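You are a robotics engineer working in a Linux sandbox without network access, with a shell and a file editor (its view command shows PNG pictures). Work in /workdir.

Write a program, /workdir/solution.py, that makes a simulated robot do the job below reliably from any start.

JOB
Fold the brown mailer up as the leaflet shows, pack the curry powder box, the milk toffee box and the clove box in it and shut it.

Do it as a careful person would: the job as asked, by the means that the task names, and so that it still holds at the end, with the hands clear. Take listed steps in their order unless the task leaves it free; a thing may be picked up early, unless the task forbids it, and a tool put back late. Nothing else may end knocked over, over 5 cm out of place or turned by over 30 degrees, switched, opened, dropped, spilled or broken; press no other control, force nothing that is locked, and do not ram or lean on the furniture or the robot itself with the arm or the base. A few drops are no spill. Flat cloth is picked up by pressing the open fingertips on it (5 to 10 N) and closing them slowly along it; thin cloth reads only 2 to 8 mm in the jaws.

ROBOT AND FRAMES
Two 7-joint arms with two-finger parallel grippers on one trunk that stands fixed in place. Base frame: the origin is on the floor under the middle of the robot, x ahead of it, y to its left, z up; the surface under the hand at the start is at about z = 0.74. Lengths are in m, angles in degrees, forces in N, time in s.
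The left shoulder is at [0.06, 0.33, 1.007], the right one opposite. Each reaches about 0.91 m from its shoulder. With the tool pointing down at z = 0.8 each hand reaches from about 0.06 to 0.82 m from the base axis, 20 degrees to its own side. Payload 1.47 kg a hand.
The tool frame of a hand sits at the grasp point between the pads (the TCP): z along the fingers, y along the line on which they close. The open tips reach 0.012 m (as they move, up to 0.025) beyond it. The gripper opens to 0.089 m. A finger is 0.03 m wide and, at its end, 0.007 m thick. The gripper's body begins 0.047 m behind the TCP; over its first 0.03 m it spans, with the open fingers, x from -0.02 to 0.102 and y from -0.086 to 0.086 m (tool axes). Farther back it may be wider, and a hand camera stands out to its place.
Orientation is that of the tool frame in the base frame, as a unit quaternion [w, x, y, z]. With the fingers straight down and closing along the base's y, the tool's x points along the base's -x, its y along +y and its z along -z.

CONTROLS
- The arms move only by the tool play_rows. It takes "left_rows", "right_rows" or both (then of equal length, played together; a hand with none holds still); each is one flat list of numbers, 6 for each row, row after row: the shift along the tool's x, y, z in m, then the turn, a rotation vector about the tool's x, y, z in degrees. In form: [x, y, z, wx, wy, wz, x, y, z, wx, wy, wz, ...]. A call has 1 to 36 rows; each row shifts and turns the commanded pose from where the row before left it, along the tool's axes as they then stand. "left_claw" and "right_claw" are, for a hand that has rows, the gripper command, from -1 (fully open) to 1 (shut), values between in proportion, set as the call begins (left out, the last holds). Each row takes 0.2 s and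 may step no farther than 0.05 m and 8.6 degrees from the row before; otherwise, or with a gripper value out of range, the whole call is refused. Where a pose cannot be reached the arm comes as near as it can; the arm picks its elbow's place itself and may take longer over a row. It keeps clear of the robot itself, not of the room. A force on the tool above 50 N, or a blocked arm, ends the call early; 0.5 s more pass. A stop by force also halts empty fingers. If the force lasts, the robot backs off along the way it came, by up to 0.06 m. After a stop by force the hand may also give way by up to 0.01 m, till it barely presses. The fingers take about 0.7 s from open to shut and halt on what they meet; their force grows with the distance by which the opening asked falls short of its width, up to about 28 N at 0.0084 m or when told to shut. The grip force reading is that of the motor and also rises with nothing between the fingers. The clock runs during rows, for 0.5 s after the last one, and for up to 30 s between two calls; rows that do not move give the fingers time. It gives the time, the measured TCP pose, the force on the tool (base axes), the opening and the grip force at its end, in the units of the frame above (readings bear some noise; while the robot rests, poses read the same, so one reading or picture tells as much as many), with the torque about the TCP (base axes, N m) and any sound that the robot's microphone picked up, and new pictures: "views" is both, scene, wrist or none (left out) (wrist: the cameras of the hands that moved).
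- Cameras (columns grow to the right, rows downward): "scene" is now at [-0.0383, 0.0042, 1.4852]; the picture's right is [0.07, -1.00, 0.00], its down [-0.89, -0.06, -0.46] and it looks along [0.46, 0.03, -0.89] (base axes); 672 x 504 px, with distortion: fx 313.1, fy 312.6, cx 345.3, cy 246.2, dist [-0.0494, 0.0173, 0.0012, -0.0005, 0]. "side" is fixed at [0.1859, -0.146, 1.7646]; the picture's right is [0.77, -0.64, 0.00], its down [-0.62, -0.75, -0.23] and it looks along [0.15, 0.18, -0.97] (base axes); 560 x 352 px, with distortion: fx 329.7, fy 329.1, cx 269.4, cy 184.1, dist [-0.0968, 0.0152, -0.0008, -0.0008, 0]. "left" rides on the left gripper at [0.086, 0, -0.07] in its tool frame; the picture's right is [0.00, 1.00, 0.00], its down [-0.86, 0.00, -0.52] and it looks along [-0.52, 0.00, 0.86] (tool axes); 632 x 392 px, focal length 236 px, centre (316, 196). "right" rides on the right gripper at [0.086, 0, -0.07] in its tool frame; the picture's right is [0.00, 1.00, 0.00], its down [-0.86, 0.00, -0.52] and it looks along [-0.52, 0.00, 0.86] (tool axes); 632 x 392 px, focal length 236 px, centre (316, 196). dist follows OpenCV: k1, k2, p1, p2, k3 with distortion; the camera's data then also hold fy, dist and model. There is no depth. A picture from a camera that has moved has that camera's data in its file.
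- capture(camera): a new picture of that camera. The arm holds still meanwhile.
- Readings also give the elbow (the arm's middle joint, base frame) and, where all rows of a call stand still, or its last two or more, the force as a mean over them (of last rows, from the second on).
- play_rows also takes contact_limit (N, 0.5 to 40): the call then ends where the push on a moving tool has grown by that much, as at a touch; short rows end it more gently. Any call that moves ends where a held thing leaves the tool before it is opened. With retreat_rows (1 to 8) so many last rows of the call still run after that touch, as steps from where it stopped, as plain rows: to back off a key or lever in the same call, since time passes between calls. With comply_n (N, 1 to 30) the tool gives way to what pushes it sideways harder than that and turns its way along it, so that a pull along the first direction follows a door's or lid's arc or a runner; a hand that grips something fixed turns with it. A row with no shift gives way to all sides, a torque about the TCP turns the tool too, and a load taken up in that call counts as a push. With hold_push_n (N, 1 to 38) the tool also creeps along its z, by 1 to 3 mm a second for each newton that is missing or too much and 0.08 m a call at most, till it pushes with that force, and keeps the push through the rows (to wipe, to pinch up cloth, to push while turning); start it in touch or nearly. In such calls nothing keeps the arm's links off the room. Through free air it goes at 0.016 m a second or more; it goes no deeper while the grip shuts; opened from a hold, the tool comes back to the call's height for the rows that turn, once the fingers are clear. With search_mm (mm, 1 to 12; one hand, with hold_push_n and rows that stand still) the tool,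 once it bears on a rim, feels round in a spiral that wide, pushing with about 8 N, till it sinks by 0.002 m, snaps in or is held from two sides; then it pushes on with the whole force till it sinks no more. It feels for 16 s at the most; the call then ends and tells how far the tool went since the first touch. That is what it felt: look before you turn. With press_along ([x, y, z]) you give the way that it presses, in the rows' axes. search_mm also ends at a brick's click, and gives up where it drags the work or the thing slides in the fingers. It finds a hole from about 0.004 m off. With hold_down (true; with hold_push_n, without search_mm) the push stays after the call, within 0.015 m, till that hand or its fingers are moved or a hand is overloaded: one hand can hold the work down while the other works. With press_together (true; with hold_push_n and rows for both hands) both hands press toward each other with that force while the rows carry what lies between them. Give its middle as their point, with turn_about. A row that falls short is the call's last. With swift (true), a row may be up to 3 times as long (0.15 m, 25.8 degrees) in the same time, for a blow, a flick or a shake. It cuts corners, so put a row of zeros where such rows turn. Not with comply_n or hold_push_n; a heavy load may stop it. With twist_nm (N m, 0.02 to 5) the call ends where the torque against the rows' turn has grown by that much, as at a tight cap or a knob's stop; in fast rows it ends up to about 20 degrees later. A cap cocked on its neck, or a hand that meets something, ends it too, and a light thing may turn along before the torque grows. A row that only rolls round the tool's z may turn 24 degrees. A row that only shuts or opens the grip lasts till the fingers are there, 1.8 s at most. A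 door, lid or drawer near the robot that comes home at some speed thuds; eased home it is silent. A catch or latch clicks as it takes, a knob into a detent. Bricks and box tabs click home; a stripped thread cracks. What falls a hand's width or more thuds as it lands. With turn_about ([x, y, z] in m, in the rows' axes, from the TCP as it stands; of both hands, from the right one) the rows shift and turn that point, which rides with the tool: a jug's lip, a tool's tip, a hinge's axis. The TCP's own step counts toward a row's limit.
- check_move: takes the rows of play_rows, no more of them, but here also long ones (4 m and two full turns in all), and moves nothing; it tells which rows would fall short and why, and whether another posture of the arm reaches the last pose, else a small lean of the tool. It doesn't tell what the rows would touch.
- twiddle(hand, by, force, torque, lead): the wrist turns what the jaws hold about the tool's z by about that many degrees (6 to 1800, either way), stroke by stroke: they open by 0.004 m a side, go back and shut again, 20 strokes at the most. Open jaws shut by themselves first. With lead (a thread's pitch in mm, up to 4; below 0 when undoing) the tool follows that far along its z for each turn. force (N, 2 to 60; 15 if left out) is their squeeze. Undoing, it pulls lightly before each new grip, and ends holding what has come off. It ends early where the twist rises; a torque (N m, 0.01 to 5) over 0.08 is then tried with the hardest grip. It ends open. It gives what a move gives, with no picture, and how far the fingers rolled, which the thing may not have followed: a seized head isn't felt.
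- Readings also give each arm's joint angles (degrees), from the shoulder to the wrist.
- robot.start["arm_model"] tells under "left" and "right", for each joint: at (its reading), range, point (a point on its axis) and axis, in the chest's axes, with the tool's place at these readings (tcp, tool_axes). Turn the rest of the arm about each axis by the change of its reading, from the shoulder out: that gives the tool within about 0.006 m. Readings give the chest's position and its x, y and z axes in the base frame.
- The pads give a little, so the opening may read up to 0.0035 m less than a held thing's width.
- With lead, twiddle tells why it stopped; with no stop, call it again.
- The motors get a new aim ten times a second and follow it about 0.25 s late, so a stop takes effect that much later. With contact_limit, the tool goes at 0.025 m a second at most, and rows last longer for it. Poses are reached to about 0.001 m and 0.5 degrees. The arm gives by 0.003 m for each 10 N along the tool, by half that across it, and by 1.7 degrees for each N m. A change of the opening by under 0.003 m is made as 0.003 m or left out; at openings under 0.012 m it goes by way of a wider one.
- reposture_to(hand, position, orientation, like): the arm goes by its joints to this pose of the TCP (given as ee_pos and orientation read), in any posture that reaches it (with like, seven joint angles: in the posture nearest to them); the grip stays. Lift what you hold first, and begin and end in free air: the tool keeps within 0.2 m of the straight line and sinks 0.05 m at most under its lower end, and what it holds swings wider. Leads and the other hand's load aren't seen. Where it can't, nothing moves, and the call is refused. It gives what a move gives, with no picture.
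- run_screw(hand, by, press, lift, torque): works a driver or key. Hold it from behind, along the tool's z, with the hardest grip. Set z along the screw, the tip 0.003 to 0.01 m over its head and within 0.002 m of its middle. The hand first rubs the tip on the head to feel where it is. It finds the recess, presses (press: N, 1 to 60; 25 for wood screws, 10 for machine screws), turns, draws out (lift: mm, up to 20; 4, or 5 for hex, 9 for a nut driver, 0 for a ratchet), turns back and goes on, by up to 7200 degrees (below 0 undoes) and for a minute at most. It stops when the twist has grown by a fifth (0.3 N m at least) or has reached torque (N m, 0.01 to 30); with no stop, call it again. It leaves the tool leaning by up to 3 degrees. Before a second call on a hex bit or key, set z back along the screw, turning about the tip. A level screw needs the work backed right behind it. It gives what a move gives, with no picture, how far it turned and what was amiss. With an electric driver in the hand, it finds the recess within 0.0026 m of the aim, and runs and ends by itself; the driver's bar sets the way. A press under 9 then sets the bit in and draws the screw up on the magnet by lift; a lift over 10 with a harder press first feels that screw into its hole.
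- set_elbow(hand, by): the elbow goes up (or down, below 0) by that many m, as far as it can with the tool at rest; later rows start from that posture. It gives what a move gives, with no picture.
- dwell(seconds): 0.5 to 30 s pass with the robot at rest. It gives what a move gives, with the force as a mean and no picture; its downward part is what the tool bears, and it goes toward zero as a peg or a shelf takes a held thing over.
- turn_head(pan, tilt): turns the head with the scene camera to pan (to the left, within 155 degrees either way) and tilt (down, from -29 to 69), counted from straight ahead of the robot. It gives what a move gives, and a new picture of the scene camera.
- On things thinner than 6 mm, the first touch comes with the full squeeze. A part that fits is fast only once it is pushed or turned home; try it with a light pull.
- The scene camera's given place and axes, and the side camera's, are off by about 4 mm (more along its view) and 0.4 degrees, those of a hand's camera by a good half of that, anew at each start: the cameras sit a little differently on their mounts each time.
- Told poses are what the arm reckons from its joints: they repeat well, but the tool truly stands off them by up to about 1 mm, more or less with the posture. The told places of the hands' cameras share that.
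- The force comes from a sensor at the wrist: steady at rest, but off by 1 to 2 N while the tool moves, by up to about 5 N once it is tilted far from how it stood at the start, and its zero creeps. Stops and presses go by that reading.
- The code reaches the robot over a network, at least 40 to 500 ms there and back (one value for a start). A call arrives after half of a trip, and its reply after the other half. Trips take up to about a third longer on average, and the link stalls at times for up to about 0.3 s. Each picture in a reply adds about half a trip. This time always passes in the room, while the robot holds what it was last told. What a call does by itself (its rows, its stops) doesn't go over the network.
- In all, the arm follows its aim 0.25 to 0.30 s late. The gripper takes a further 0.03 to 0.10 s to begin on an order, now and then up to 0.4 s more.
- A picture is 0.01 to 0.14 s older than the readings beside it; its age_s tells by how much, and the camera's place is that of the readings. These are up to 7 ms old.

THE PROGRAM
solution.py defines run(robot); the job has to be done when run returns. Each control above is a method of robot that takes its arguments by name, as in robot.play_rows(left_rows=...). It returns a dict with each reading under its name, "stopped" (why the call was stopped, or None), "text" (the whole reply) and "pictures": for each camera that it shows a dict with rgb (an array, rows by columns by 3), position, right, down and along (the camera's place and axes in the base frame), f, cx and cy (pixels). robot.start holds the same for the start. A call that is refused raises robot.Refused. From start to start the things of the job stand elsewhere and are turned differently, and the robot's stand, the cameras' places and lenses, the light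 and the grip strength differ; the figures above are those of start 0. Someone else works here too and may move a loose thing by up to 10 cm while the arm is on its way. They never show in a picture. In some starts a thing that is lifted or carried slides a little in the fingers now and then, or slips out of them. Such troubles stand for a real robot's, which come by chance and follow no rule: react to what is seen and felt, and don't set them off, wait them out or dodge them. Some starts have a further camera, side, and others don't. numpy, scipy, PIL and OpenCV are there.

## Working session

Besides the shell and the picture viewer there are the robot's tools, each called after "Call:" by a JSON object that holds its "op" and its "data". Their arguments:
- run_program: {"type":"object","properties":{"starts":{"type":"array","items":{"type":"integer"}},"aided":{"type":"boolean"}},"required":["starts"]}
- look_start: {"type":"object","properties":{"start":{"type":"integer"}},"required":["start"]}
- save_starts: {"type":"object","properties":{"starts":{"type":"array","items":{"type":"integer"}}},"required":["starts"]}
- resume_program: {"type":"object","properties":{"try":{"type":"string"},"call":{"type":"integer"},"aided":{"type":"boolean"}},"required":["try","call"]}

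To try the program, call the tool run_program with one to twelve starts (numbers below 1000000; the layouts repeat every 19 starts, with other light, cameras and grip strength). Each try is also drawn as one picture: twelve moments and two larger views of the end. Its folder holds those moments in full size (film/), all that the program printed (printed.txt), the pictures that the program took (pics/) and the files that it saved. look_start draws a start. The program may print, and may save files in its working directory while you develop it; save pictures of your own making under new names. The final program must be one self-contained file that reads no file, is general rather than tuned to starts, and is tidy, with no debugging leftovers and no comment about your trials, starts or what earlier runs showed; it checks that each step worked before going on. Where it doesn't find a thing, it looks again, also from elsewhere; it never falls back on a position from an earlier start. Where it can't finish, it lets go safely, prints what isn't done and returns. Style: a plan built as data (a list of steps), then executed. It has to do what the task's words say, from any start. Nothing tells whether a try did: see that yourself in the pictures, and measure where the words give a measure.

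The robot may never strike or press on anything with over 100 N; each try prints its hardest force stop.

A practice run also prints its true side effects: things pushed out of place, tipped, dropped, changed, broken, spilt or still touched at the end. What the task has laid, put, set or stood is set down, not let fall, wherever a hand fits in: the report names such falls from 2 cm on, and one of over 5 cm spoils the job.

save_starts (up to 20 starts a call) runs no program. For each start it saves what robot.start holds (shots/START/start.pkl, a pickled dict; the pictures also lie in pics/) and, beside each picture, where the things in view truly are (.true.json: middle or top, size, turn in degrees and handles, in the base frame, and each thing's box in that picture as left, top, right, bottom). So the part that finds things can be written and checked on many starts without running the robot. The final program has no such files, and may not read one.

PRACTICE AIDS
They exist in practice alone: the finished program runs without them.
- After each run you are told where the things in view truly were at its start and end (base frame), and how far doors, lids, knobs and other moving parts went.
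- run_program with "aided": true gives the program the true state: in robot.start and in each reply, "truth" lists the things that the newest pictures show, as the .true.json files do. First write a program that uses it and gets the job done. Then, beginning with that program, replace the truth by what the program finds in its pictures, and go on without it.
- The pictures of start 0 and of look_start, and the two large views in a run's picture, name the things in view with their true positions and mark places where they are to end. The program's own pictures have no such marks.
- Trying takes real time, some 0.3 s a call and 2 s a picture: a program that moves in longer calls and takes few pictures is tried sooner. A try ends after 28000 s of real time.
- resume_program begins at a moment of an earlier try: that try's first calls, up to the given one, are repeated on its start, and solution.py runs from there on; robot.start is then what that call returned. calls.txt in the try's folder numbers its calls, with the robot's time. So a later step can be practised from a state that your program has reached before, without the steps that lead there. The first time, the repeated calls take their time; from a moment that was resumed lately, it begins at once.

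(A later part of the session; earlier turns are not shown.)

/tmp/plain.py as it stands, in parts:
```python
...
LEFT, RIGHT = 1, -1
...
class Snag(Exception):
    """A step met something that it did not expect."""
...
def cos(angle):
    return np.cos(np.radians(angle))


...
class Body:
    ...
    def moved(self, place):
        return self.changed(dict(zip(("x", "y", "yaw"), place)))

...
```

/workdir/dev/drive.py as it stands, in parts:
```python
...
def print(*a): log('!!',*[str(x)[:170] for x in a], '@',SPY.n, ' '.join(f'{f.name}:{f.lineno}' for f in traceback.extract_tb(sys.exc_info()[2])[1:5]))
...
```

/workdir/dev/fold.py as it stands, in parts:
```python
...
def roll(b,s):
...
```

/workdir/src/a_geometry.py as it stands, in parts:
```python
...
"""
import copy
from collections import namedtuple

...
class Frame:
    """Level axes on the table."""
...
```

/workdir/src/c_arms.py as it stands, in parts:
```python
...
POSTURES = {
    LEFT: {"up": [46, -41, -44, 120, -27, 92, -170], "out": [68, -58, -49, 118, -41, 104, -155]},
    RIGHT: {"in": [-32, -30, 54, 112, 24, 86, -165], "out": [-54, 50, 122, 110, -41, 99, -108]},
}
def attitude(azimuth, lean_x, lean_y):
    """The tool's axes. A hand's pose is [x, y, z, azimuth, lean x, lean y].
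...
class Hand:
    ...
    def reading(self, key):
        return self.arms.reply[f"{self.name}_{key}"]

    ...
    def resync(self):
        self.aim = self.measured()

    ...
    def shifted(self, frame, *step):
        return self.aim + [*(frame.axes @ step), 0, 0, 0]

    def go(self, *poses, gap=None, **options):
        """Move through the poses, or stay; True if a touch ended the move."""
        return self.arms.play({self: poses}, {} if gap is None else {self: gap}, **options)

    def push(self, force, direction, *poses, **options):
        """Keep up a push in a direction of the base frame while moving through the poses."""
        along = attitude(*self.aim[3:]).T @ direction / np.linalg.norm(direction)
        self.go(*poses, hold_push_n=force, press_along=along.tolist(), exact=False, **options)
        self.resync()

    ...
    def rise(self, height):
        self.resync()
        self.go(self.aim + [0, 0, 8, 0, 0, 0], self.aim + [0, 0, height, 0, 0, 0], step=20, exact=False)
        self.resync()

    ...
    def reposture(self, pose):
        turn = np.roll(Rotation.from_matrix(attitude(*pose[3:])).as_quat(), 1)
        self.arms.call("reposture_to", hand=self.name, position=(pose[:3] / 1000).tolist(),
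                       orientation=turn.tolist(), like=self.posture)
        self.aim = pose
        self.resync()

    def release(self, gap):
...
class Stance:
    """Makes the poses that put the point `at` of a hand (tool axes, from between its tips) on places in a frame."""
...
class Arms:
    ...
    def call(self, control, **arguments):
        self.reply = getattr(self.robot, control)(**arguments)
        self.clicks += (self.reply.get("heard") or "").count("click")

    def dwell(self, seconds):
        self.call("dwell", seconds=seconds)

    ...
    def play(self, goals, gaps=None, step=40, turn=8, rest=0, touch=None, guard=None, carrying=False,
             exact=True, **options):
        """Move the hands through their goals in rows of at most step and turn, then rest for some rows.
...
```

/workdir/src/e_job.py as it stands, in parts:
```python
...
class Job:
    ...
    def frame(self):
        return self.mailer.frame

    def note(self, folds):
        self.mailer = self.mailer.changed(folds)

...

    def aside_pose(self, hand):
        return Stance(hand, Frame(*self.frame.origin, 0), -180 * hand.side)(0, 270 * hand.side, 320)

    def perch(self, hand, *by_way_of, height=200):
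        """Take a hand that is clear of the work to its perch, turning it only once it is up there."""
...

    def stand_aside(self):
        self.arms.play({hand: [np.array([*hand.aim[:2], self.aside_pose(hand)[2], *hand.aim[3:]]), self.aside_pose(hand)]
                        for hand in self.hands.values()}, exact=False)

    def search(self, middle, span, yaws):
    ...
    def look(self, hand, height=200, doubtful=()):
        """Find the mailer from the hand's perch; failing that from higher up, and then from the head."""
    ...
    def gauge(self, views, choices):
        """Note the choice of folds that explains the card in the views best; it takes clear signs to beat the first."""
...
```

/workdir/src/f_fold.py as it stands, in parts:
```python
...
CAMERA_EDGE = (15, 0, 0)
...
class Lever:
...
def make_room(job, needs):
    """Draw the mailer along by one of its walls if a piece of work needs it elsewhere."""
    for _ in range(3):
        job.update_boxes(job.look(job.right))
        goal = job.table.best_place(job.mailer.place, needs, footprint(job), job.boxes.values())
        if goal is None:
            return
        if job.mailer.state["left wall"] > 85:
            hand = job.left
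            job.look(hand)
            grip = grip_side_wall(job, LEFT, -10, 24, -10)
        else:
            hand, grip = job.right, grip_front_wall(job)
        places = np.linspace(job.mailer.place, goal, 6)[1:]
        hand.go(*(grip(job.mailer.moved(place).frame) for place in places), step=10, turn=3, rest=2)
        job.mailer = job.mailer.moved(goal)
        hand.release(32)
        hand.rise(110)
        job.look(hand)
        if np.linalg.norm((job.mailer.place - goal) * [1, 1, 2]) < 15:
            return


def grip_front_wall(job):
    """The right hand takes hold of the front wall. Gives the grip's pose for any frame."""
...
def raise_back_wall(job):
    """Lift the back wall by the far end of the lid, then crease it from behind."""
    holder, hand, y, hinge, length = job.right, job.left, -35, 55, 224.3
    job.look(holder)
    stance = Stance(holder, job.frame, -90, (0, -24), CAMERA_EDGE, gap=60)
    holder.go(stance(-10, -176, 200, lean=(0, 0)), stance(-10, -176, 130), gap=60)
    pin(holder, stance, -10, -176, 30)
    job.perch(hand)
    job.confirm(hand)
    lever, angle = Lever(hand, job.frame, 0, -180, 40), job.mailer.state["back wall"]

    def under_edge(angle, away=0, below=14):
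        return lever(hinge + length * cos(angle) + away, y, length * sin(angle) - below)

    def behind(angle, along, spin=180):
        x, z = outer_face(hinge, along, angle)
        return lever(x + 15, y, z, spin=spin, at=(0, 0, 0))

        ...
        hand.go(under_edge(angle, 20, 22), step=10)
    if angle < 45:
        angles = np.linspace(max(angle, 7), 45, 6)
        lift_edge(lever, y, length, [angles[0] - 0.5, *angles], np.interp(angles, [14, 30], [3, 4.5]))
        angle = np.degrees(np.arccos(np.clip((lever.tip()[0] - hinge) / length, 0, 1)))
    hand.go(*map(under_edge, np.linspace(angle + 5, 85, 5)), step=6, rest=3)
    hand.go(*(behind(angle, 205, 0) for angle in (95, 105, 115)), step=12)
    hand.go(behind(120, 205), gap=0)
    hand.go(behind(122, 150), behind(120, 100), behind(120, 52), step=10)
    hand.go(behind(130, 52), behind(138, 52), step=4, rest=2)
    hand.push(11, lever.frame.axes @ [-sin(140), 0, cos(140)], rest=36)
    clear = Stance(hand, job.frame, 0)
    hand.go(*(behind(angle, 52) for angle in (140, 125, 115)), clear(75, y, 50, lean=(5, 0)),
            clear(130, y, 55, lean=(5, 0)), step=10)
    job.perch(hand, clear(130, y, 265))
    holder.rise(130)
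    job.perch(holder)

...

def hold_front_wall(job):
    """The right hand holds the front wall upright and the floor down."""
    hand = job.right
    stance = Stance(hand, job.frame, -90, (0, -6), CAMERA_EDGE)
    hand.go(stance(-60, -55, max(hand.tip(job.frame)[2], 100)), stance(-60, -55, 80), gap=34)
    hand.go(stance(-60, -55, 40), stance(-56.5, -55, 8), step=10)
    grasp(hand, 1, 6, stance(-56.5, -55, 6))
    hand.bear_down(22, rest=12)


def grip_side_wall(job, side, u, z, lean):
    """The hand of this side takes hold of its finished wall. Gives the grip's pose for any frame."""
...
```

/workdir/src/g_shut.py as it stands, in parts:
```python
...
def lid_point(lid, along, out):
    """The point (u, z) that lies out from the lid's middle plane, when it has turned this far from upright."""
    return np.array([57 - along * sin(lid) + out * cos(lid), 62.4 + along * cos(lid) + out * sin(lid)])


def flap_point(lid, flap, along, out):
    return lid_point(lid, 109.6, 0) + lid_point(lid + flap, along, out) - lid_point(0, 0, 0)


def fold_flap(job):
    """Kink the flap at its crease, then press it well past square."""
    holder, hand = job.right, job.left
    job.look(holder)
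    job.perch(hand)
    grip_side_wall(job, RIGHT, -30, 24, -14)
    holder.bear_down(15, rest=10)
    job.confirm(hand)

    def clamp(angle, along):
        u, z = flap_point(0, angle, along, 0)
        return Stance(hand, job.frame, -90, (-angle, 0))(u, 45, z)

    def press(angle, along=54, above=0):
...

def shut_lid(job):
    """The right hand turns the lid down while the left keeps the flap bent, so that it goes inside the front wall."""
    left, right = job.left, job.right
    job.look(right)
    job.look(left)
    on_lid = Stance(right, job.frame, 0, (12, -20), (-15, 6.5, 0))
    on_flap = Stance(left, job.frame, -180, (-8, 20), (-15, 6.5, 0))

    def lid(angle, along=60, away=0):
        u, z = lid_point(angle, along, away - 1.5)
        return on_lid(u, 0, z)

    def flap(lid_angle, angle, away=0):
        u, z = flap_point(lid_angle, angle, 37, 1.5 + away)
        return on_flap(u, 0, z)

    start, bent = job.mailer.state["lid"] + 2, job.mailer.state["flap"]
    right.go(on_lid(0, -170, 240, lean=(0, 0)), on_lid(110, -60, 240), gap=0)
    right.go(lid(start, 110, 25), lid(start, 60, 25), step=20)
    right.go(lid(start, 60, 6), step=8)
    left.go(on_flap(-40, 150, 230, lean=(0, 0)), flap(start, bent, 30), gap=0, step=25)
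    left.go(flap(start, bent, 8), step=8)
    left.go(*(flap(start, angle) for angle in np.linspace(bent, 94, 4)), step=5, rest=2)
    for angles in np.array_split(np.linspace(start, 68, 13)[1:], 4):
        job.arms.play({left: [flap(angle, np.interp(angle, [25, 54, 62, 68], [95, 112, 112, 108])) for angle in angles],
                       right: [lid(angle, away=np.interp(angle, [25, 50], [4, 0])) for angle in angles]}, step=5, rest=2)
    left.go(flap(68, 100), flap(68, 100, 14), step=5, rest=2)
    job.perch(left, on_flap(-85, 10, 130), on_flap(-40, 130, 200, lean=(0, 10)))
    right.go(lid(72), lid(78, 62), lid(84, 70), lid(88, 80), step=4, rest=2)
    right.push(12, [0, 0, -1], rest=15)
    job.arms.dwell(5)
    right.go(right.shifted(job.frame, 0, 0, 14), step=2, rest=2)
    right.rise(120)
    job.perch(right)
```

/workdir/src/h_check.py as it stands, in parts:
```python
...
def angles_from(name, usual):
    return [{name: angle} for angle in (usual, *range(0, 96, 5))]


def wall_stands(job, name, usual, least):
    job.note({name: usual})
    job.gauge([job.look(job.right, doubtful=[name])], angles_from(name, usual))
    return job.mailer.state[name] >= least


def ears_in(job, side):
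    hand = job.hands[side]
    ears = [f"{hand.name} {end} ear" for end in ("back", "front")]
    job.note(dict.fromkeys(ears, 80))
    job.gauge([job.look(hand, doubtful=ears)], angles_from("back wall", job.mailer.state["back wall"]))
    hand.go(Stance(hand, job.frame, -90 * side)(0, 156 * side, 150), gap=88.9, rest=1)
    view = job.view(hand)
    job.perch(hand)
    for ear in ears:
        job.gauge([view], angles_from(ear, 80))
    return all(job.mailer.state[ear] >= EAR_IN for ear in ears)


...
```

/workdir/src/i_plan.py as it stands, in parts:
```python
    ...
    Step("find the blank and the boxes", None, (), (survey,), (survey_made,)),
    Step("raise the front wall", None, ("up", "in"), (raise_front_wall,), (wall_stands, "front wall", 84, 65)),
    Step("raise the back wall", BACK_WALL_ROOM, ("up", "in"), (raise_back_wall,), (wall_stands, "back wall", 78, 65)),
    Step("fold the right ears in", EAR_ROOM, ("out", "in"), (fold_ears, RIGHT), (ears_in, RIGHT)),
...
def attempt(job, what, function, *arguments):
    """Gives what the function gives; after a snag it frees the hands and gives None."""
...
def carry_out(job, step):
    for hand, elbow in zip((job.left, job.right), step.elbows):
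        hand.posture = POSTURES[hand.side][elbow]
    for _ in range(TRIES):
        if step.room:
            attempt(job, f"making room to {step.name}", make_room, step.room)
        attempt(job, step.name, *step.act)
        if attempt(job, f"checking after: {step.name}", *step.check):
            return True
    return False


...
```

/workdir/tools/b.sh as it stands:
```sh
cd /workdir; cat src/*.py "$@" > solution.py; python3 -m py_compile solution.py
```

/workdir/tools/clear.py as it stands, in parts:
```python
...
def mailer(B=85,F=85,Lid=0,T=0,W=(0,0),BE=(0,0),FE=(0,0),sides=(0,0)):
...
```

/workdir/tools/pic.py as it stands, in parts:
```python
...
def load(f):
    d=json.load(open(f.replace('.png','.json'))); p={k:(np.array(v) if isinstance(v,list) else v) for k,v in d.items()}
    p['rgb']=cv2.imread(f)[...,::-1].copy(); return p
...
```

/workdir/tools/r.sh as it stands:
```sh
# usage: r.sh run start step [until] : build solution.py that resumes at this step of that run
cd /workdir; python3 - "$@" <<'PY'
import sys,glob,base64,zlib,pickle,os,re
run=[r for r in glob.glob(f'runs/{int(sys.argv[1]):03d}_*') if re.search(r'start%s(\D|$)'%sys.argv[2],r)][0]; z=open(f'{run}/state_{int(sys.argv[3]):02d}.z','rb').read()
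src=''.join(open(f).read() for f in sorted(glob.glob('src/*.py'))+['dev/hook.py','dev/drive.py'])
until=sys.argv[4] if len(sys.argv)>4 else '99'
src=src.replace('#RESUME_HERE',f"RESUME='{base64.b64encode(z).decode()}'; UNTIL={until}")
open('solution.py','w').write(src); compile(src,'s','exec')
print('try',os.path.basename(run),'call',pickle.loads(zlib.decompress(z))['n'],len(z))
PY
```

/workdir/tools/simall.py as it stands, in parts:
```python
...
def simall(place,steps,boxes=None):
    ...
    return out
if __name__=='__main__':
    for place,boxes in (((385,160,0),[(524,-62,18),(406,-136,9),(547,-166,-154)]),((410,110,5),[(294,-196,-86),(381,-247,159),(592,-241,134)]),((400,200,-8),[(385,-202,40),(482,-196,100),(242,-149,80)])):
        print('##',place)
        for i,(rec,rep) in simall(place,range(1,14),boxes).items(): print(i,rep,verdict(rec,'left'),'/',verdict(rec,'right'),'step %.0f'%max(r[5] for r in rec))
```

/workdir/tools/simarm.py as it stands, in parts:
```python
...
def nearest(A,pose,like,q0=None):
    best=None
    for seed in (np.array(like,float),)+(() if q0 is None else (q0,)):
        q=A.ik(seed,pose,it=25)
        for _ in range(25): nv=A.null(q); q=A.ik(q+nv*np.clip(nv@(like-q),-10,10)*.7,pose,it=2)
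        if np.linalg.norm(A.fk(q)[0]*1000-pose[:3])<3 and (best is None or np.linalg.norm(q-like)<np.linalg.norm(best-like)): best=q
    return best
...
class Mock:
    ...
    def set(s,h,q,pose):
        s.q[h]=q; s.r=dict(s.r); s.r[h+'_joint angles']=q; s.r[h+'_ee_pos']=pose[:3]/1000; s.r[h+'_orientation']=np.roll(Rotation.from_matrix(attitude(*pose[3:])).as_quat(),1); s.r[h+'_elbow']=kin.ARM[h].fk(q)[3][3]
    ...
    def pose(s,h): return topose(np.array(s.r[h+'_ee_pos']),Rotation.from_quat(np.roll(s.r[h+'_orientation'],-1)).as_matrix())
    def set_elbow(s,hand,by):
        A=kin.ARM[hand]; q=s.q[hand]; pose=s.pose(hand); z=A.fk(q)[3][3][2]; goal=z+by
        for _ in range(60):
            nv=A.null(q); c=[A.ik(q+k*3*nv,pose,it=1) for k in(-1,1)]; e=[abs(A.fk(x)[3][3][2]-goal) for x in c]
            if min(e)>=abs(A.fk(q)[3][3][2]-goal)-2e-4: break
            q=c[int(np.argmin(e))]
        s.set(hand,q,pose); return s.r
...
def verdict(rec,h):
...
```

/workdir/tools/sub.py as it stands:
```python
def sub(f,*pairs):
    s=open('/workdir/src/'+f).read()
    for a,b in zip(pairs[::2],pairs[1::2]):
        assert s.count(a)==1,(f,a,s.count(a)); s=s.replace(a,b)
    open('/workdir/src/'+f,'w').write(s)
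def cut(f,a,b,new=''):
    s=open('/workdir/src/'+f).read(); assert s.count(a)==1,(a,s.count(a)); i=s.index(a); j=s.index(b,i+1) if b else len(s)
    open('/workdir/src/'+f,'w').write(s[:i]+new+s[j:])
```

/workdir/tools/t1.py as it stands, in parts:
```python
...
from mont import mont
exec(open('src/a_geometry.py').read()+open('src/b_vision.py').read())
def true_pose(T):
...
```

```bash
cd /workdir && python3 - <<'EOF'
exec(open('tools/sub.py').read())
cut('g_shut.py','def shut_lid(job):',None,'''def shut_lid(job):
    """Turn the lid down between two fingertips that keep its flap bent, so that the flap goes inside the front wall."""
    hand, gap, inside = job.right, 44, 68
    job.perch(job.left)
    job.look(hand)
    stance, start = Stance(hand, job.frame, -90, gap=gap), job.mailer.state["lid"]

    def on_flap(lid, flap, away=0):
        u, z = flap_point(lid, flap, 30, 1.5 + away)
        return stance(u, 0, z, lean=(min(46 - lid, 15), 0), at=(0, gap / 2, 0))

    def on_lid(lid, lean, away=0):
        u, z = lid_point(lid, 69, 1.5 + away)
        return stance(u, 0, z, lean=(lean, 0), at=(0, -gap / 2, 0))

    if start < inside:
        bent = job.mailer.state["flap"]
        hand.go(stance(-20, -150, 250), on_flap(start, bent) + [0, 0, 60, 0, 0, 0], gap=gap)
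        hand.go(on_flap(start, bent, 12), step=10)
        hand.go(*(on_flap(start + 3, flap) for flap in np.linspace(bent, 96, 4)), step=5, rest=2)
        for lids in np.array_split(np.linspace(start, inside, 13)[1:], 4):
            hand.go(*(on_flap(lid, np.interp(lid, [20, 50], [98, 109])) for lid in lids), step=5, turn=4, rest=2)
    else:
        hand.go(on_lid(start, 10, 60), gap=gap)
    hand.go(*(on_lid(max(start, inside + 2), lean) for lean in (-10, 0, 10)), step=5, turn=4, rest=2)
    hand.go(on_lid(80, 10), on_lid(88, 10), step=4, rest=2)
    hand.push(13, [0, 0, -1], rest=15)
    job.arms.dwell(5)
    hand.go(hand.shifted(job.frame, 0, 0, 14), step=2, rest=2)
    hand.rise(120)
    job.perch(hand)


''')
sub('g_shut.py','grip_side_wall(job, RIGHT, -30, 24, -14)','grip_side_wall(job, RIGHT, -30, 28, -14)')
sub('f_fold.py','grip = grip_side_wall(job, LEFT, -10, 24, -10)','grip = grip_side_wall(job, LEFT, -10, 30, -10)',
'''    hand.go(behind(122, 150), behind(120, 100), behind(120, 52), step=10)
    hand.go(behind(130, 52), behind(138, 52), step=4, rest=2)''',
'''    hand.go(behind(122, 150), behind(120, 100), behind(108, 75), behind(95, 52), step=10)
    hand.go(*(behind(angle, 52) for angle in (110, 120, 130, 138)), step=4, rest=2)''')
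EOF
grep -n "make_room" -A22 src/f_fold.py | head -5; cat > /tmp/sg.py <<'EOF'
import sys
src=open('/workdir/tools/simall.py').read(); exec(src[:src.index("if __name__=='__main__':\n    for place")])
def sigma(h,q):
    J=kin.ARM[h].fk(q)[2].copy(); J[3:]*=.3; return 1000*np.linalg.svd(J,compute_uv=False)[-1]
A=kin.ARM['left']
for name,mk in (('ears',lambda j:Stance(j.left,j.frame,-180,(-5,4),CAMERA_EDGE)(-30,40,3)),('wall',lambda j:Stance(j.left,j.frame,-180,(-10,0))(-4,92.3,11))):
  for place in ((350,60,0),(410,60,-8),(390,140,0),(350,170,0),(440,170,0),(390,240,0)):
    robot=Mock(); job=Job(robot); job.mailer=job.mailer.moved(place); pose=mk(job)
    q=nearest(A,pose,np.array(POSTURES[LEFT]['up'],float)); robot.set('left',q,pose); robot.set_elbow('left',.2); t=''
    for k in range(7):
        q=robot.q['left']; e=A.fk(q)[3][3]; t+=f' | {1000*e[2]:.0f} s{sigma("left",q):.0f} {q[1]:.0f},{q[4]:.0f},{q[5]:.0f}'
        robot.set_elbow('left',-.025)
    print(name,place,t)
EOF
python3 /tmp/sg.py
```

```text
112:def make_room(job, needs):
113-    """Draw the mailer along by one of its walls if a piece of work needs it elsewhere."""
114-    for _ in range(3):
115-        job.update_boxes(job.look(job.right))
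116-        goal = job.table.best_place(job.mailer.place, needs, footprint(job), job.boxes.values())
ears (350, 60, 0)  | 1299 s47 1,2,14 | 1299 s47 1,2,14 | 1299 s47 1,2,14 | 1299 s47 1,2,14 | 1299 s47 1,2,14 | 1299 s47 1,2,14 | 1299 s47 1,2,14
ears (410, 60, -8)  | 1288 s64 9,13,18 | 1288 s64 9,13,18 | 1288 s64 9,13,18 | 1288 s64 9,13,18 | 1288 s64 9,13,18 | 1288 s64 9,13,18 | 1288 s64 9,13,18
ears (390, 140, 0)  | 1300 s40 -0,6,14 | 1300 s40 -0,6,14 | 1300 s40 -0,6,14 | 1300 s40 -0,6,14 | 1300 s40 -0,6,14 | 1300 s40 -0,6,14 | 1300 s40 -0,6,14
ears (350, 170, 0)  | 1303 s48 -10,-15,13 | 1278 s57 -24,-58,24 | 1255 s67 -33,-68,32 | 1231 s77 -41,-73,39 | 1210 s86 -47,-77,44 | 1186 s95 -53,-80,50 | 1160 s104 -59,-82,56
ears (440, 170, 0)  | 1294 s53 6,16,17 | 1294 s53 6,16,17 | 1294 s53 6,16,17 | 1294 s53 6,16,17 | 1294 s53 6,16,17 | 1294 s53 6,16,17 | 1294 s53 6,16,17
ears (390, 240, 0)  | 1302 s35 -7,-8,14 | 1278 s54 -23,-52,24 | 1251 s71 -33,-64,32 | 1228 s83 -41,-70,39 | 1200 s96 -49,-75,46 | 1175 s105 -55,-79,51 | 1149 s115 -61,-81,57
wall (350, 60, 0)  | 1303 s52 -4,-30,14 | 1303 s52 -4,-30,14 | 1303 s52 -4,-30,14 | 1303 s52 -4,-30,14 | 1303 s52 -4,-30,14 | 1303 s52 -4,-30,14 | 1303 s52 -4,-30,14
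wall (410, 60, -8)  | 1294 s48 6,-4,13 | 1294 s48 6,-4,13 | 1294 s48 6,-4,13 | 1294 s48 6,-4,13 | 1294 s48 6,-4,13 | 1294 s48 6,-4,13 | 1294 s48 6,-4,13
wall (390, 140, 0)  | 1302 s42 -5,-26,12 | 1302 s42 -5,-26,12 | 1302 s42 -5,-26,12 | 1302 s42 -5,-26,12 | 1302 s42 -5,-26,12 | 1302 s42 -5,-26,12 | 1302 s42 -5,-26,12
wall (350, 170, 0)  | 1303 s52 -13,-34,12 | 1278 s61 -26,-69,26 | 1252 s66 -35,-76,35 | 1227 s75 -43,-80,42 | 1204 s83 -49,-83,48 | 1179 s91 -55,-86,54 | 1152 s98 -61,-88,60
wall (440, 170, 0)  | 1297 s37 3,-1,11 | 1297 s37 3,-1,11 | 1297 s37 3,-1,11 | 1297 s37 3,-1,11 | 1297 s37 3,-1,11 | 1297 s37 3,-1,11 | 1297 s37 3,-1,11
wall (390, 240, 0)  | 1302 s40 -8,-27,10 | 1277 s55 -24,-65,23 | 1252 s68 -34,-74,32 | 1227 s80 -42,-79,40 | 1204 s90 -48,-82,45 | 1180 s100 -54,-84,51 | 1152 s109 -60,-87,57
```

```bash
cd /workdir && cat > /tmp/sg.py <<'EOF'
import sys
src=open('/workdir/tools/simall.py').read(); exec(src[:src.index("if __name__=='__main__':\n    for place")])
def sigma(h,q):
    J=kin.ARM[h].fk(q)[2].copy(); J[3:]*=.3; return 1000*np.linalg.svd(J,compute_uv=False)[-1]
A=kin.ARM['left']
for place in ((350,60,0),(410,60,-8),(390,140,0),(350,170,0),(455,150,4),(390,240,0),(345,233,-12)):
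    robot=Mock(); job=Job(robot); job.mailer=job.mailer.moved(place); h=job.left; h.posture=POSTURES[LEFT]['out']; job.stand_aside(); h.reposture(job.aside_pose(h)); h.posture=None; job.perch(h)
    print(place,'perch',np.round(robot.q['left']),'elbow',np.round(1000*A.fk(robot.q['left'])[3][3]))
    t=''
    for k in range(4):
        q0=robot.q['left'].copy(); aim=h.aim.copy(); t=f'   e{1000*A.fk(q0)[3][3][2]:.0f} J2={q0[1]:.0f} J5={q0[4]:.0f}'
        for way in ([Stance(h,job.frame,-180,(-5,4),CAMERA_EDGE)(*p) for p in((-40,130,200),(-30,40,90),(-30,40,3))],[Stance(h,job.frame,-180,(-10,0))(*p) for p in((-24,92,130),(-4,92,80),(-4,92,11))]):
            h.go(*way); q=robot.q['left']; P=A.fk(q)[3]; t+=f' | s{sigma("left",q):.0f} {np.round(q).astype(int)} e{1000*P[3][2]:.0f} w{1000*np.linalg.norm(P[5]-P[1]):.0f}'
            robot.set('left',q0,aim); h.aim=aim.copy(); job.arms.reply=robot.r
        print(t); robot.set_elbow('left',-.05); job.arms.reply=robot.r
EOF
python3 /tmp/sg.py
```

```text
(350, 60, 0) perch [  74.  -48.  -41.  147.  -30.   75. -127.] elbow [  41.  523. 1233.]
   e1233 J2=-48 J5=-30 | s18 [ 109    4  -67  158   11   15 -148] e1298 w254 | s45 [  85   -6  -58  162  -39   16 -115] e1301 w234
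   e1180 J2=-61 J5=-42 | s77 [128 -32 -98 152 -66  34 -93] e1251 w282 | s75 [113 -33 -88 157 -74  39 -92] e1253 w257
   e1130 J2=-72 J5=-49 | s128 [125 -61 -93 150 -83  60 -86] e1148 w291 | s120 [114 -61 -88 156 -87  64 -88] e1151 w263
   e1081 J2=-82 J5=-54 | s136 [124 -79 -91 150 -91  77 -85] e1060 w292 | s124 [115 -79 -88 156 -94  81 -88] e1064 w263
(410, 60, -8) perch [  86.  -38.  -57.  134.  -33.   72. -133.] elbow [  93.  491. 1255.]
   e1255 J2=-38 J5=-33 | s63 [ 149  -20 -121  145  -39   23 -127] e1274 w316 | s43 [ 142  -13 -120  149  -44   19 -127] e1287 w296
   e1206 J2=-52 J5=-45 | s113 [ 131  -45 -103  141  -70   44 -107] e1204 w335 | s107 [ 121  -43  -99  145  -77   45 -107] e1214 w316
   e1154 J2=-65 J5=-53 | s138 [ 127  -66  -96  140  -83   63 -102] e1120 w341 | s139 [ 119  -65  -93  145  -88   65 -104] e1128 w319
   e1105 J2=-75 J5=-60 | s144 [ 126  -82  -92  140  -90   78 -101] e1047 w341 | s140 [ 118  -81  -90  145  -95   80 -104] e1053 w319
(390, 140, 0) perch [  72.  -54.  -50.  143.  -39.   81. -136.] elbow [  32.  550. 1206.]
   e1206 J2=-54 J5=-39 | s51 [ 112  -21  -97  156  -52   24 -119] e1278 w263 | s54 [  95  -23  -88  159  -65   26 -114] e1278 w250
   e1160 J2=-65 J5=-47 | s108 [ 108  -51  -94  153  -77   49 -103] e1190 w280 | s106 [  97  -53  -89  156  -84   53 -105] e1185 w261
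   e1113 J2=-75 J5=-53 | s137 [ 107  -71  -92  152  -87   68 -101] e1100 w283 | s126 [  97  -72  -89  156  -92   72 -104] e1096 w261
   e1063 J2=-85 J5=-58 | s129 [ 107  -88  -90  152  -93   84 -101] e1015 w283 | s118 [  98  -89  -88  157  -98   87 -106] e1012 w260
(350, 170, 0) perch [  63.  -63.  -45.  149.  -39.   86. -138.] elbow [ -17.  565. 1173.]
   e1173 J2=-63 J5=-39 | s60 [  90  -27  -82  164  -61   27 -116] e1272 w221 | s65 [  76  -34  -78  166  -75   34 -113] e1257 w209
   e1125 J2=-73 J5=-46 | s101 [  94  -57  -89  162  -82   54 -105] e1169 w234 | s99 [  82  -62  -85  165  -88   60 -109] e1149 w214
   e1078 J2=-83 J5=-51 | s117 [  95  -78  -90  161  -90   73 -103] e1070 w236 | s104 [  84  -81  -87  166  -95   79 -109] e1054 w214
   e1030 J2=-92 J5=-55 | s106 [  95  -95  -90  161  -96   90 -104] e979 w235 | s93 [  84  -98  -89  166 -100   95 -111] e966 w212
(455, 150, 4) perch [  82.  -50.  -61.  134.  -43.   80. -138.] elbow [  75.  542. 1215.]
   e1215 J2=-50 J5=-43 | s92 [ 120  -34 -107  144  -61   35 -113] e1240 w323 | s83 [ 109  -32 -102  147  -70   35 -111] e1249 w306
   e1166 J2=-62 J5=-51 | s128 [ 114  -58  -98  142  -78   55 -105] e1158 w332 | s128 [ 104  -57  -95  146  -85   58 -106] e1162 w313
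   e1118 J2=-73 J5=-58 | s143 [ 112  -75  -93  141  -87   71 -103] e1081 w335 | s141 [ 103  -75  -91  146  -92   74 -105] e1084 w313
   e1067 J2=-84 J5=-63 | s141 [ 111  -90  -90  142  -94   85 -103] e1005 w334 | s134 [ 103  -90  -89  146  -98   88 -106] e1008 w312
(390, 240, 0) perch [  64.  -64.  -54.  141.  -47.   89. -147.] elbow [ -11.  573. 1163.]
   e1163 J2=-64 J5=-47 | s100 [  84  -51  -91  158  -77   48 -122] e1189 w253 | s102 [  74  -56  -89  160  -85   52 -125] e1173 w245
   e1116 J2=-74 J5=-53 | s127 [  84  -72  -91  157  -86   67 -119] e1097 w257 | s121 [  74  -75  -89  159  -92   71 -124] e1083 w245
   e1066 J2=-84 J5=-58 | s120 [  84  -89  -90  157  -92   83 -119] e1010 w257 | s111 [  75  -92  -89  160  -98   86 -126] e997 w244
   e1017 J2=-94 J5=-62 | s106 [  84 -106  -90  157  -98   98 -120] e929 w256 | s97 [  75 -108  -89  160 -104  101 -128] e917 w241
(345, 233, -12) perch [  62.  -65.  -52.  143.  -46.   90. -146.] elbow [ -22.  572. 1160.]
   e1160 J2=-65 J5=-46 | s96 [  77  -57  -88  164  -79   53 -133] e1168 w223 | s100 [  68  -63  -87  164  -87   57 -138] e1144 w220
   e1114 J2=-75 J5=-52 | s113 [  78  -77  -90  163  -87   71 -131] e1074 w226 | s108 [  69  -81  -89  164  -93   74 -138] e1053 w220
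   e1064 J2=-85 J5=-57 | s104 [  78  -94  -91  163  -93   87 -131] e987 w226 | s97 [  69  -98  -90  165  -99   90 -139] e968 w218
   e1016 J2=-95 J5=-61 | s91 [  77 -110  -92  164  -98  102 -132] e905 w224 | s83 [  68 -114  -92  165 -105  104 -142] e889 w215
```

```bash
cd /workdir && python3 - <<'EOF'
exec(open('tools/sub.py').read())
sub('c_arms.py','''        turn = np.roll(Rotation.from_matrix(attitude(*pose[3:])).as_quat(), 1)
        self.arms.call("reposture_to", hand=self.name, position=(pose[:3] / 1000).tolist(),
                       orientation=turn.tolist(), like=self.posture)
        self.aim = pose
        self.resync()
''','''        """Take up the posture at this pose; an arm that finds no way there stays as it is."""
        turn = np.roll(Rotation.from_matrix(attitude(*pose[3:])).as_quat(), 1)
        with contextlib.suppress(self.arms.robot.Refused):
            self.arms.call("reposture_to", hand=self.name, position=(pose[:3] / 1000).tolist(),
                           orientation=turn.tolist(), like=self.posture)
            self.aim = pose
        self.resync()

    def brace(self):
        """Lower the left elbow: with it on top, wrist and shoulder are nearly straight and a push is unsteady."""
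        excess = self.reading("elbow")[2] - self.arms.reply["chest position"][2] - 0.145
        if self.side == LEFT and excess > 0.01:
            self.arms.call("set_elbow", hand=self.name, by=-excess)
''')
sub('a_geometry.py','import copy\n','import contextlib\nimport copy\n')
sub('f_fold.py','''    job.perch(hand)
    holder.go(stance(-40, 130 * holder.side, 200), stance(u, v, 90))''','''    job.perch(hand)
    holder.brace()
    holder.go(stance(-40, 130 * holder.side, 200), stance(u, v, 90))''',
'''    job.look(holder)
    grip_side_wall(job, LEFT, -4, 11, -10)''','''    job.look(holder)
    holder.brace()
    grip_side_wall(job, LEFT, -4, 11, -10)''',
'''        if job.mailer.state["left wall"] > 85:
            hand = job.left
            job.look(hand)
            grip = grip_side_wall(job, LEFT, -10, 30, -10)
        else:
            hand, grip = job.right, grip_front_wall(job)
''','''        hand, other = (job.left, job.right) if job.mailer.state["left wall"] > 85 else (job.right, job.left)
        job.stand_aside(other, beyond=max(other.side * (goal - job.mailer.place)[1], 0))
        if hand is job.left:
            job.look(hand)
            grip = grip_side_wall(job, LEFT, -10, 30, -10)
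        else:
            grip = grip_front_wall(job)
''')
sub('e_job.py','''    def aside_pose(self, hand):
        return Stance(hand, Frame(*self.frame.origin, 0), -180 * hand.side)(0, 270 * hand.side, 320)
''','''    def aside_pose(self, hand, beyond=0):
        return Stance(hand, Frame(*self.frame.origin, 0), -180 * hand.side)(0, (270 + beyond) * hand.side, 320)
''','''    def stand_aside(self):
        self.arms.play({hand: [np.array([*hand.aim[:2], self.aside_pose(hand)[2], *hand.aim[3:]]), self.aside_pose(hand)]
                        for hand in self.hands.values()}, exact=False)
''','''    def stand_aside(self, *hands, beyond=0):
        goals = {hand: self.aside_pose(hand, beyond) for hand in hands or self.hands.values()}
        self.arms.play({hand: [np.array([*hand.aim[:2], goal[2], *hand.aim[3:]]), goal] for hand, goal in goals.items()},
                       exact=False)
''')
sub('i_plan.py','''        if attempt(job, f"checking after: {step.name}", *step.check):
            return True
''','''        verdicts = (attempt(job, f"checking after: {step.name}", *step.check) for _ in range(2))
        if next((verdict for verdict in verdicts if verdict is not None), False):
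            return True
''','(wall_stands, "back wall", 78, 65)','(back_wall_stands,)','(wall_stands, "front wall", 84, 65)','(front_wall_stands,)')
cut('h_check.py','def wall_stands(','def ears_in','''def front_wall_stands(job):
    job.note({"front wall": 84})
    job.gauge([job.look(job.right, doubtful=["front wall"])], angles_from("front wall", 84))
    return job.mailer.state["front wall"] >= 65


def back_wall_stands(job):
    job.note({"back wall": 78})
    job.gauge([job.look(job.right, doubtful=["back wall"])],
              [wall | {"lid": lid} for lid in (0, 12, 24) for wall in angles_from("back wall", 78)])
    return job.mailer.state["back wall"] >= 70


''')
EOF
grep -n "chest" shots/9/*.json | head -2; python3 -c "
import pickle; S=pickle.load(open('/workdir/shots/9/start.pkl','rb')); print([k for k in S])"; grep -h "GAUGE {'back wall'" runs/057_*/log.txt | cut -c1-90 | awk '{print $4, $5,$6,$7,$8}' | tr '\n' ';'; grep -n "def table_colour" -A14 src/b_vision.py
```

```text
['stopped', 'text', 't', 'left_ee_pos', 'left_orientation', 'left_contact_force', 'left_moment', 'left_finger_gap', 'left_finger_force', 'left_joint angles', 'left_elbow', 'right_ee_pos', 'right_orientation', 'right_contact_force', 'right_moment', 'right_finger_gap', 'right_finger_force', 'right_joint angles', 'right_elbow', 'chest position', 'chest axes', 'head pan, tilt', 'pictures', 'arm_model']
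95} B=63 F=84 Lid=27 rFE=-8;60} lFE=-8 rBE=73 rFE=79 ;50} lFE=84 rBE=72 rFE=79 ;50} F=75 lFE=84 Lid=22 rBE=72;50} F=70 lFE=84 Lid=22 rBE=72;85} lBE=-8 lFE=-6 rBE=-8 rFE=-6;80} B=81 F=84 rBE=-8 rFE=-6;80} lBE=-8 lFE=-6 rBE=76 rFE=83;80} lBE=76 lFE=81 rBE=76 rFE=83;85} lBE=-9 lFE=-5 rBE=-9 rFE=-5;80} lBE=-8 lFE=-5 rBE=78 rFE=80;80} lBE=79 lFE=83 rBE=78 rFE=80;85} lBE=-7 lFE=-11 rBE=-7 rFE=-11;85} B=82 F=85 rBE=-7 rFE=-11;85} B=81 F=85 rBE=-7 rFE=-11;80} lBE=-7 lFE=-11 rBE=80 rFE=80;80} lBE=78 lFE=80 rBE=80 rFE=80;85} lBE=-7 lFE=-1 rBE=-7 rFE=-1;75} lBE=-7 lFE=-1 rBE=77 rFE=80;75} lBE=76 lFE=81 rBE=77 rFE=80;0} F=84 lFE=-8 rFE=-8 ;85} lBE=-7 lFE=-8 rBE=-7 rFE=-8;80} lBE=-7 lFE=-8 rBE=78 rFE=81;80} lBE=78 lFE=82 rBE=78 rFE=81;85} lBE=-8 lFE=-7 rBE=-8 rFE=-7;75} lBE=-8 lFE=-7 rBE=77 rFE=80;80} lBE=78 lFE=82 rBE=77 rFE=80;85} lBE=-9 lFE=-5 rBE=-9 rFE=-5;85} B=82 F=83 rBE=-9 rFE=-5;80} lBE=-9 lFE=-5 rBE=78 rFE=80;80} lBE=77 lFE=81 rBE=78 rFE=80;85} lBE=-8 lFE=-9 rBE=-8 rFE=-9;80} lBE=-8 lFE=-9 rBE=77 rFE=80;80} lBE=77 lFE=80 rBE=77 rFE=80;65} B=61 F=84 Lid=6 rFE=-7;45} lFE=-7 rFE=82  ;40} B=35 F=74 lFE=-7 Lid=5;40} lFE=-7 rBE=-2 rFE=82 ;85} lBE=-8 lFE=-1 rBE=-8 rFE=-1;80} lBE=-8 rBE=77 rFE=82 T=1;80} lBE=78 lFE=80 rBE=77 rFE=82;85} lBE=-8 lFE=-8 rBE=-8 rFE=-8;80} lBE=-8 lFE=-8 rBE=78 rFE=81;80} lBE=78 lFE=80 rBE=78 rFE=81;43:    def table_colour(self, colours, around):
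44-        spots = level_grid(around + [100, 0, 0], 280, 6).reshape(-1, 3)
45-        found = np.array([sample(plane, self.project(spots), np.nan) for plane in colours]).T
46-        found = found[np.isfinite(found[:, 0])]
47-        colour = self.camera.table
48-        if colour is None:
49-            found = found[found[:, 2] > np.median(found[:, 2]) - 0.4]
50-            colour = np.percentile(found[:, :2], 20, 0)
51-        for width in (0.12, 0.08, 0.05):
52-            alike = found[(abs(found[:, 0] - colour[0]) < width) & (found[:, 2] > np.median(found[:, 2]) - 0.4)]
53-            if len(alike) > 100:
54-                colour = np.median(alike, 0)
55-        if len(colour) < 3:
56-            raise Snag("no table is in view")
57-        return colourgrep: shots/9/*.json: No such file or directory
```

```bash
cd /workdir && sed -n 14,60p src/b_vision.py
```

```text
    return ndimage.map_coordinates(image, [pixels[..., 1], pixels[..., 0]], order=1, cval=outside)


class Camera:
    """What is learnt of one camera: how it sits on its mount, and the table's colour in its pictures."""

    def __init__(self):
        self.mount, self.table = np.zeros(6), None


class View:
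    """One picture. Its colours are logarithms, taken relative to the table's colour."""

    def __init__(self, picture, camera, around):
        self.camera, self.lens = camera, picture
        self.place = 1000 * np.array(picture["position"], float)
        self.axes = np.array([picture[key] for key in ("right", "down", "along")], float)
        rgb = picture["rgb"].astype(np.float32)
        self.shape = rgb.shape[:2]
        red, green, blue = np.moveaxis(np.log(cv2.GaussianBlur(rgb, (0, 0), 0.9) + 4), 2, 0)
        colours = np.array([red - blue, green - (red + blue) / 2, (red + green + blue) / 3])
        camera.table = self.table_colour(colours, around)
        self.warmth, self.green, self.light = colours - camera.table[:, None, None]
        self.balanced = cv2.GaussianBlur(rgb, (0, 0), 0.6) + 4
        self.balanced /= np.exp([camera.table[0] / 2, camera.table[1], -camera.table[0] / 2])
        self.lit = ramp(self.light, -1.35, -1.1)
        self.card = (ramp(self.warmth, 0.18, 0.36) * ramp(self.warmth, 0.95, 0.75)
                     * ramp(abs(self.green), 0.14, 0.08) * self.lit)

    def table_colour(self, colours, around):
        spots = level_grid(around + [100, 0, 0], 280, 6).reshape(-1, 3)
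        found = np.array([sample(plane, self.project(spots), np.nan) for plane in colours]).T
        found = found[np.isfinite(found[:, 0])]
        colour = self.camera.table
        if colour is None:
            found = found[found[:, 2] > np.median(found[:, 2]) - 0.4]
            colour = np.percentile(found[:, :2], 20, 0)
        for width in (0.12, 0.08, 0.05):
            alike = found[(abs(found[:, 0] - colour[0]) < width) & (found[:, 2] > np.median(found[:, 2]) - 0.4)]
            if len(alike) > 100:
                colour = np.median(alike, 0)
        if len(colour) < 3:
            raise Snag("no table is in view")
        return colour

    def project(self, points, mount=None):
        mount = self.camera.mount if mount is None else mount
```

```bash
cd /workdir && python3 - <<'EOF'
exec(open('tools/sub.py').read())
cut('b_vision.py','''        colour = self.camera.table
        if colour is None:''','''            raise Snag("no table is in view")''','''        colour = self.camera.table
        if len(found) > 100:
            found = found[found[:, 2] > np.median(found[:, 2]) - 0.4]
            colour = np.percentile(found[:, :2], 20, 0) if colour is None else colour
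            for width in (0.12, 0.08, 0.05):
                alike = found[abs(found[:, 0] - colour[0]) < width]
                colour = np.median(alike, 0) if len(alike) > 100 else colour
        if colour is None or len(colour) < 3:
''')
EOF
sh tools/b.sh && cat > /tmp/sa.py <<'EOF'
import sys
src=open('/workdir/tools/simall.py').read(); exec(src[:src.index("if __name__=='__main__':\n    for place")])
def sigma(h,q):
    J=kin.ARM[h].fk(q)[2].copy(); J[3:]*=.3; return 1000*np.linalg.svd(J,compute_uv=False)[-1]
B=[(524,-62,18),(406,-136,9),(547,-166,-154)]
for place in ((360,77,4),(400,205,0),(420,165,-12),(455,150,4),(407,226,-16)):
    print('##',place)
    for i,(rec,rep) in simall(place,[3,4,5,6,7,10,11,12,13],B).items():
        s=[min([sigma(h,r[3]) for r in rec if r[2]==h and r[0] in('pin','grip_side_wall','hold_front_wall','shut_lid')] or [0]) for h in('left','right')]
        print('  ',i,rep,verdict(rec,'left'),'/',verdict(rec,'right'),'step %.0f'%max(r[5] for r in rec),'sig %.0f %.0f'%tuple(s))
EOF
time python3 /tmp/sa.py
```

```text
## (360, 77, 4)
   3 4 J7=-167@752 / J7=-175@755 step 16 sig 101 0
   4 1 E4@1114 J4=181@1114 w-32@1113 / J7=-175@755 step 13 sig 0 145
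   5 1 J4=167@951 / J7=-175@755 step 8 sig 0 143
   6 0 . / J7=-169@1187 step 9 sig 96 0
   7 2 . / J4=173@1355 J7=-175@752 w10@1355 step 34 sig 0 0
   10 1 . / . step 8 sig 0 0
   11 0 . / . step 8 sig 0 0
   12 0 . / . step 9 sig 0 118
   13 1 . / J7=168@1474 step 13 sig 0 74
## (400, 205, 0)
   3 4 J7=-175@750 / . step 19 sig 113 0
   4 1 J4=167@1110 w5@1113 / . step 10 sig 0 130
   5 1 . / . step 11 sig 0 116
   6 0 . / . step 7 sig 113 0
   7 1 . / . step 24 sig 0 0
   10 1 . / . step 16 sig 0 0
   11 0 . / . step 11 sig 0 0
   12 0 J4=168@1437 / . step 18 sig 0 101
   13 1 . / E41@1470 J7=175@1474 step 35 sig 0 0
## (420, 165, -12)
   3 4 J7=-175@750 / . step 21 sig 139 0
   4 1 . / . step 9 sig 0 136
   5 1 . / . step 12 sig 0 123
   6 0 . / . step 9 sig 139 0
   7 1 . / . step 12 sig 0 0
   10 1 J7=-168@1397 / . step 24 sig 0 0
   11 0 . / . step 10 sig 0 0
   12 0 . / . step 18 sig 0 98
   13 1 . / . step 29 sig 0 19
## (455, 150, 4)
   3 5 J7=-175@750 / E11@752 J6=-95@752 w-95@752 step 26 sig 133 0
   4 2 w-8@1113 / . step 20 sig 0 108
   5 2 . / . step 20 sig 0 86
   6 3 . / . step 20 sig 135 0
   7 1 . / . step 20 sig 0 0
   10 1 . / . step 15 sig 0 0
   11 0 . / . step 16 sig 0 0
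   12 0 . / . step 24 sig 0 111
   13 1 . / E39@1470 J7=167@1474 step 32 sig 0 0
## (407, 226, -16)
   3 4 J7=-175@750 / . step 21 sig 138 0
   4 1 . / . step 10 sig 0 127
   5 1 . / . step 13 sig 0 108
   6 0 . / . step 7 sig 137 0
   7 1 . / . step 15 sig 0 0
   10 1 J7=-175@1397 / J7=174@1383 step 16 sig 0 0
   11 0 . / w7@1397 step 21 sig 0 0
   12 0 . / . step 22 sig 0 96
   13 1 . / E31@1470 J4=1@1470 J7=175@1474 step 46 sig 0 1
real	0m12.119s
user	0m12.244s
sys	0m0.052s
```

```bash
cd /workdir && python3 - <<'EOF'
exec(open('tools/sub.py').read())
cut('g_shut.py','def shut_lid(job):',None,'''def shut_lid(job):
    """Turn the lid down between two fingertips that keep its flap bent, so that the flap goes inside the front wall."""
    hand, v, widest, inside = job.right, -25, 44, 68
    job.perch(job.left)
    job.look(hand)
    stance, start, bent = Stance(hand, job.frame, -90), job.mailer.state["lid"], job.mailer.state["flap"]

    def on_flap(lid, flap, gap, away=0):
        u, z = flap_point(lid, flap, 30, 1.5 + away)
        return stance(u, v, z, lean=(min(46 - lid, 0), 0), at=(0, gap / 2, 0), gap=gap)

    def on_lid(lid, lean, away=0):
        u, z = lid_point(lid, 69, 1.5 + away)
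        return stance(u, v, z, lean=(lean, 0), at=(0, -widest / 2, 0), gap=widest)

    if start < inside:
        hand.go(stance(-20, -150, 250), on_flap(start, bent, widest) + [0, 0, 60, 0, 0, 0], gap=widest)
        hand.go(on_flap(start, bent, widest, 12), step=10)
        hand.go(*(on_flap(start + 3, flap, widest) for flap in np.linspace(bent, 98, 4)), step=5, rest=2)
        for lids in np.array_split(np.linspace(start + 3, inside, 13)[1:], 4):
            gap = min(32 / cos(lids[-1]), widest)
            hand.go(*(on_flap(lid, np.interp(lid, [20, 50], [100, 109]), gap) for lid in lids),
                    gap=gap, step=5, turn=4, rest=2)
        hand.go(on_lid(inside + 2, -10), on_lid(inside + 2, 0), step=5, turn=4, rest=2)
    else:
        hand.go(stance(-20, -150, 250), on_lid(start, 0, 60), gap=widest)
    hand.go(on_lid(max(start, 76), 4), on_lid(88, 8), step=4, turn=4, rest=2)
    hand.push(13, [0, 0, -1], rest=15)
    job.arms.dwell(5)
    hand.go(hand.shifted(job.frame, 0, 0, 14), step=2, rest=2)
    hand.rise(120)
    job.perch(hand)


''')
EOF
sh tools/b.sh; sed -i 's/\[3,4,5,6,7,10,11,12,13\]/[11,12,13]/' /tmp/sa.py; python3 /tmp/sa.py | grep "##\| 13 "; sh tools/r.sh 57 14 13
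```

```text
## (360, 77, 4)
   13 1 . / J7=174@1474 step 9 sig 0 80
## (400, 205, 0)
   13 1 . / J7=175@1474 step 16 sig 0 52
## (420, 165, -12)
   13 1 . / . step 18 sig 0 27
## (455, 150, 4)
   13 1 . / J7=175@1474 step 15 sig 0 53
## (407, 226, -16)
   13 1 . / J7=175@1474 step 17 sig 0 49
try 057_start14 call 561 3001
```

```bash
cd /workdir && python3 - <<'EOF'
exec(open('tools/sub.py').read())
sub('g_shut.py','''    job.perch(job.left)
    job.look(hand)
    stance, start, bent = Stance(hand, job.frame, -90), job''','''    job.stand_aside(job.left)
    job.look(hand)
    stance, start, bent = Stance(hand, job.frame, 90), job''','at=(0, gap / 2, 0), gap=gap)','at=(0, -gap / 2, 0), gap=gap)','at=(0, -widest / 2, 0)','at=(0, widest / 2, 0)')
EOF
sh tools/b.sh; python3 /tmp/sa.py | grep "##\| 13 "; sh tools/r.sh 57 14 13
```

```text
## (360, 77, 4)
   13 1 . / . step 23 sig 0 44
## (400, 205, 0)
   13 1 . / . step 16 sig 0 52
## (420, 165, -12)
   13 1 . / . step 26 sig 0 45
## (455, 150, 4)
   13 0 . / . step 15 sig 0 53
## (407, 226, -16)
   13 1 . / . step 17 sig 0 48
try 057_start14 call 561 3001
```

```bash
cd /workdir && sh tools/b.sh dev/hook.py dev/drive.py
```

```text
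(no output)
```

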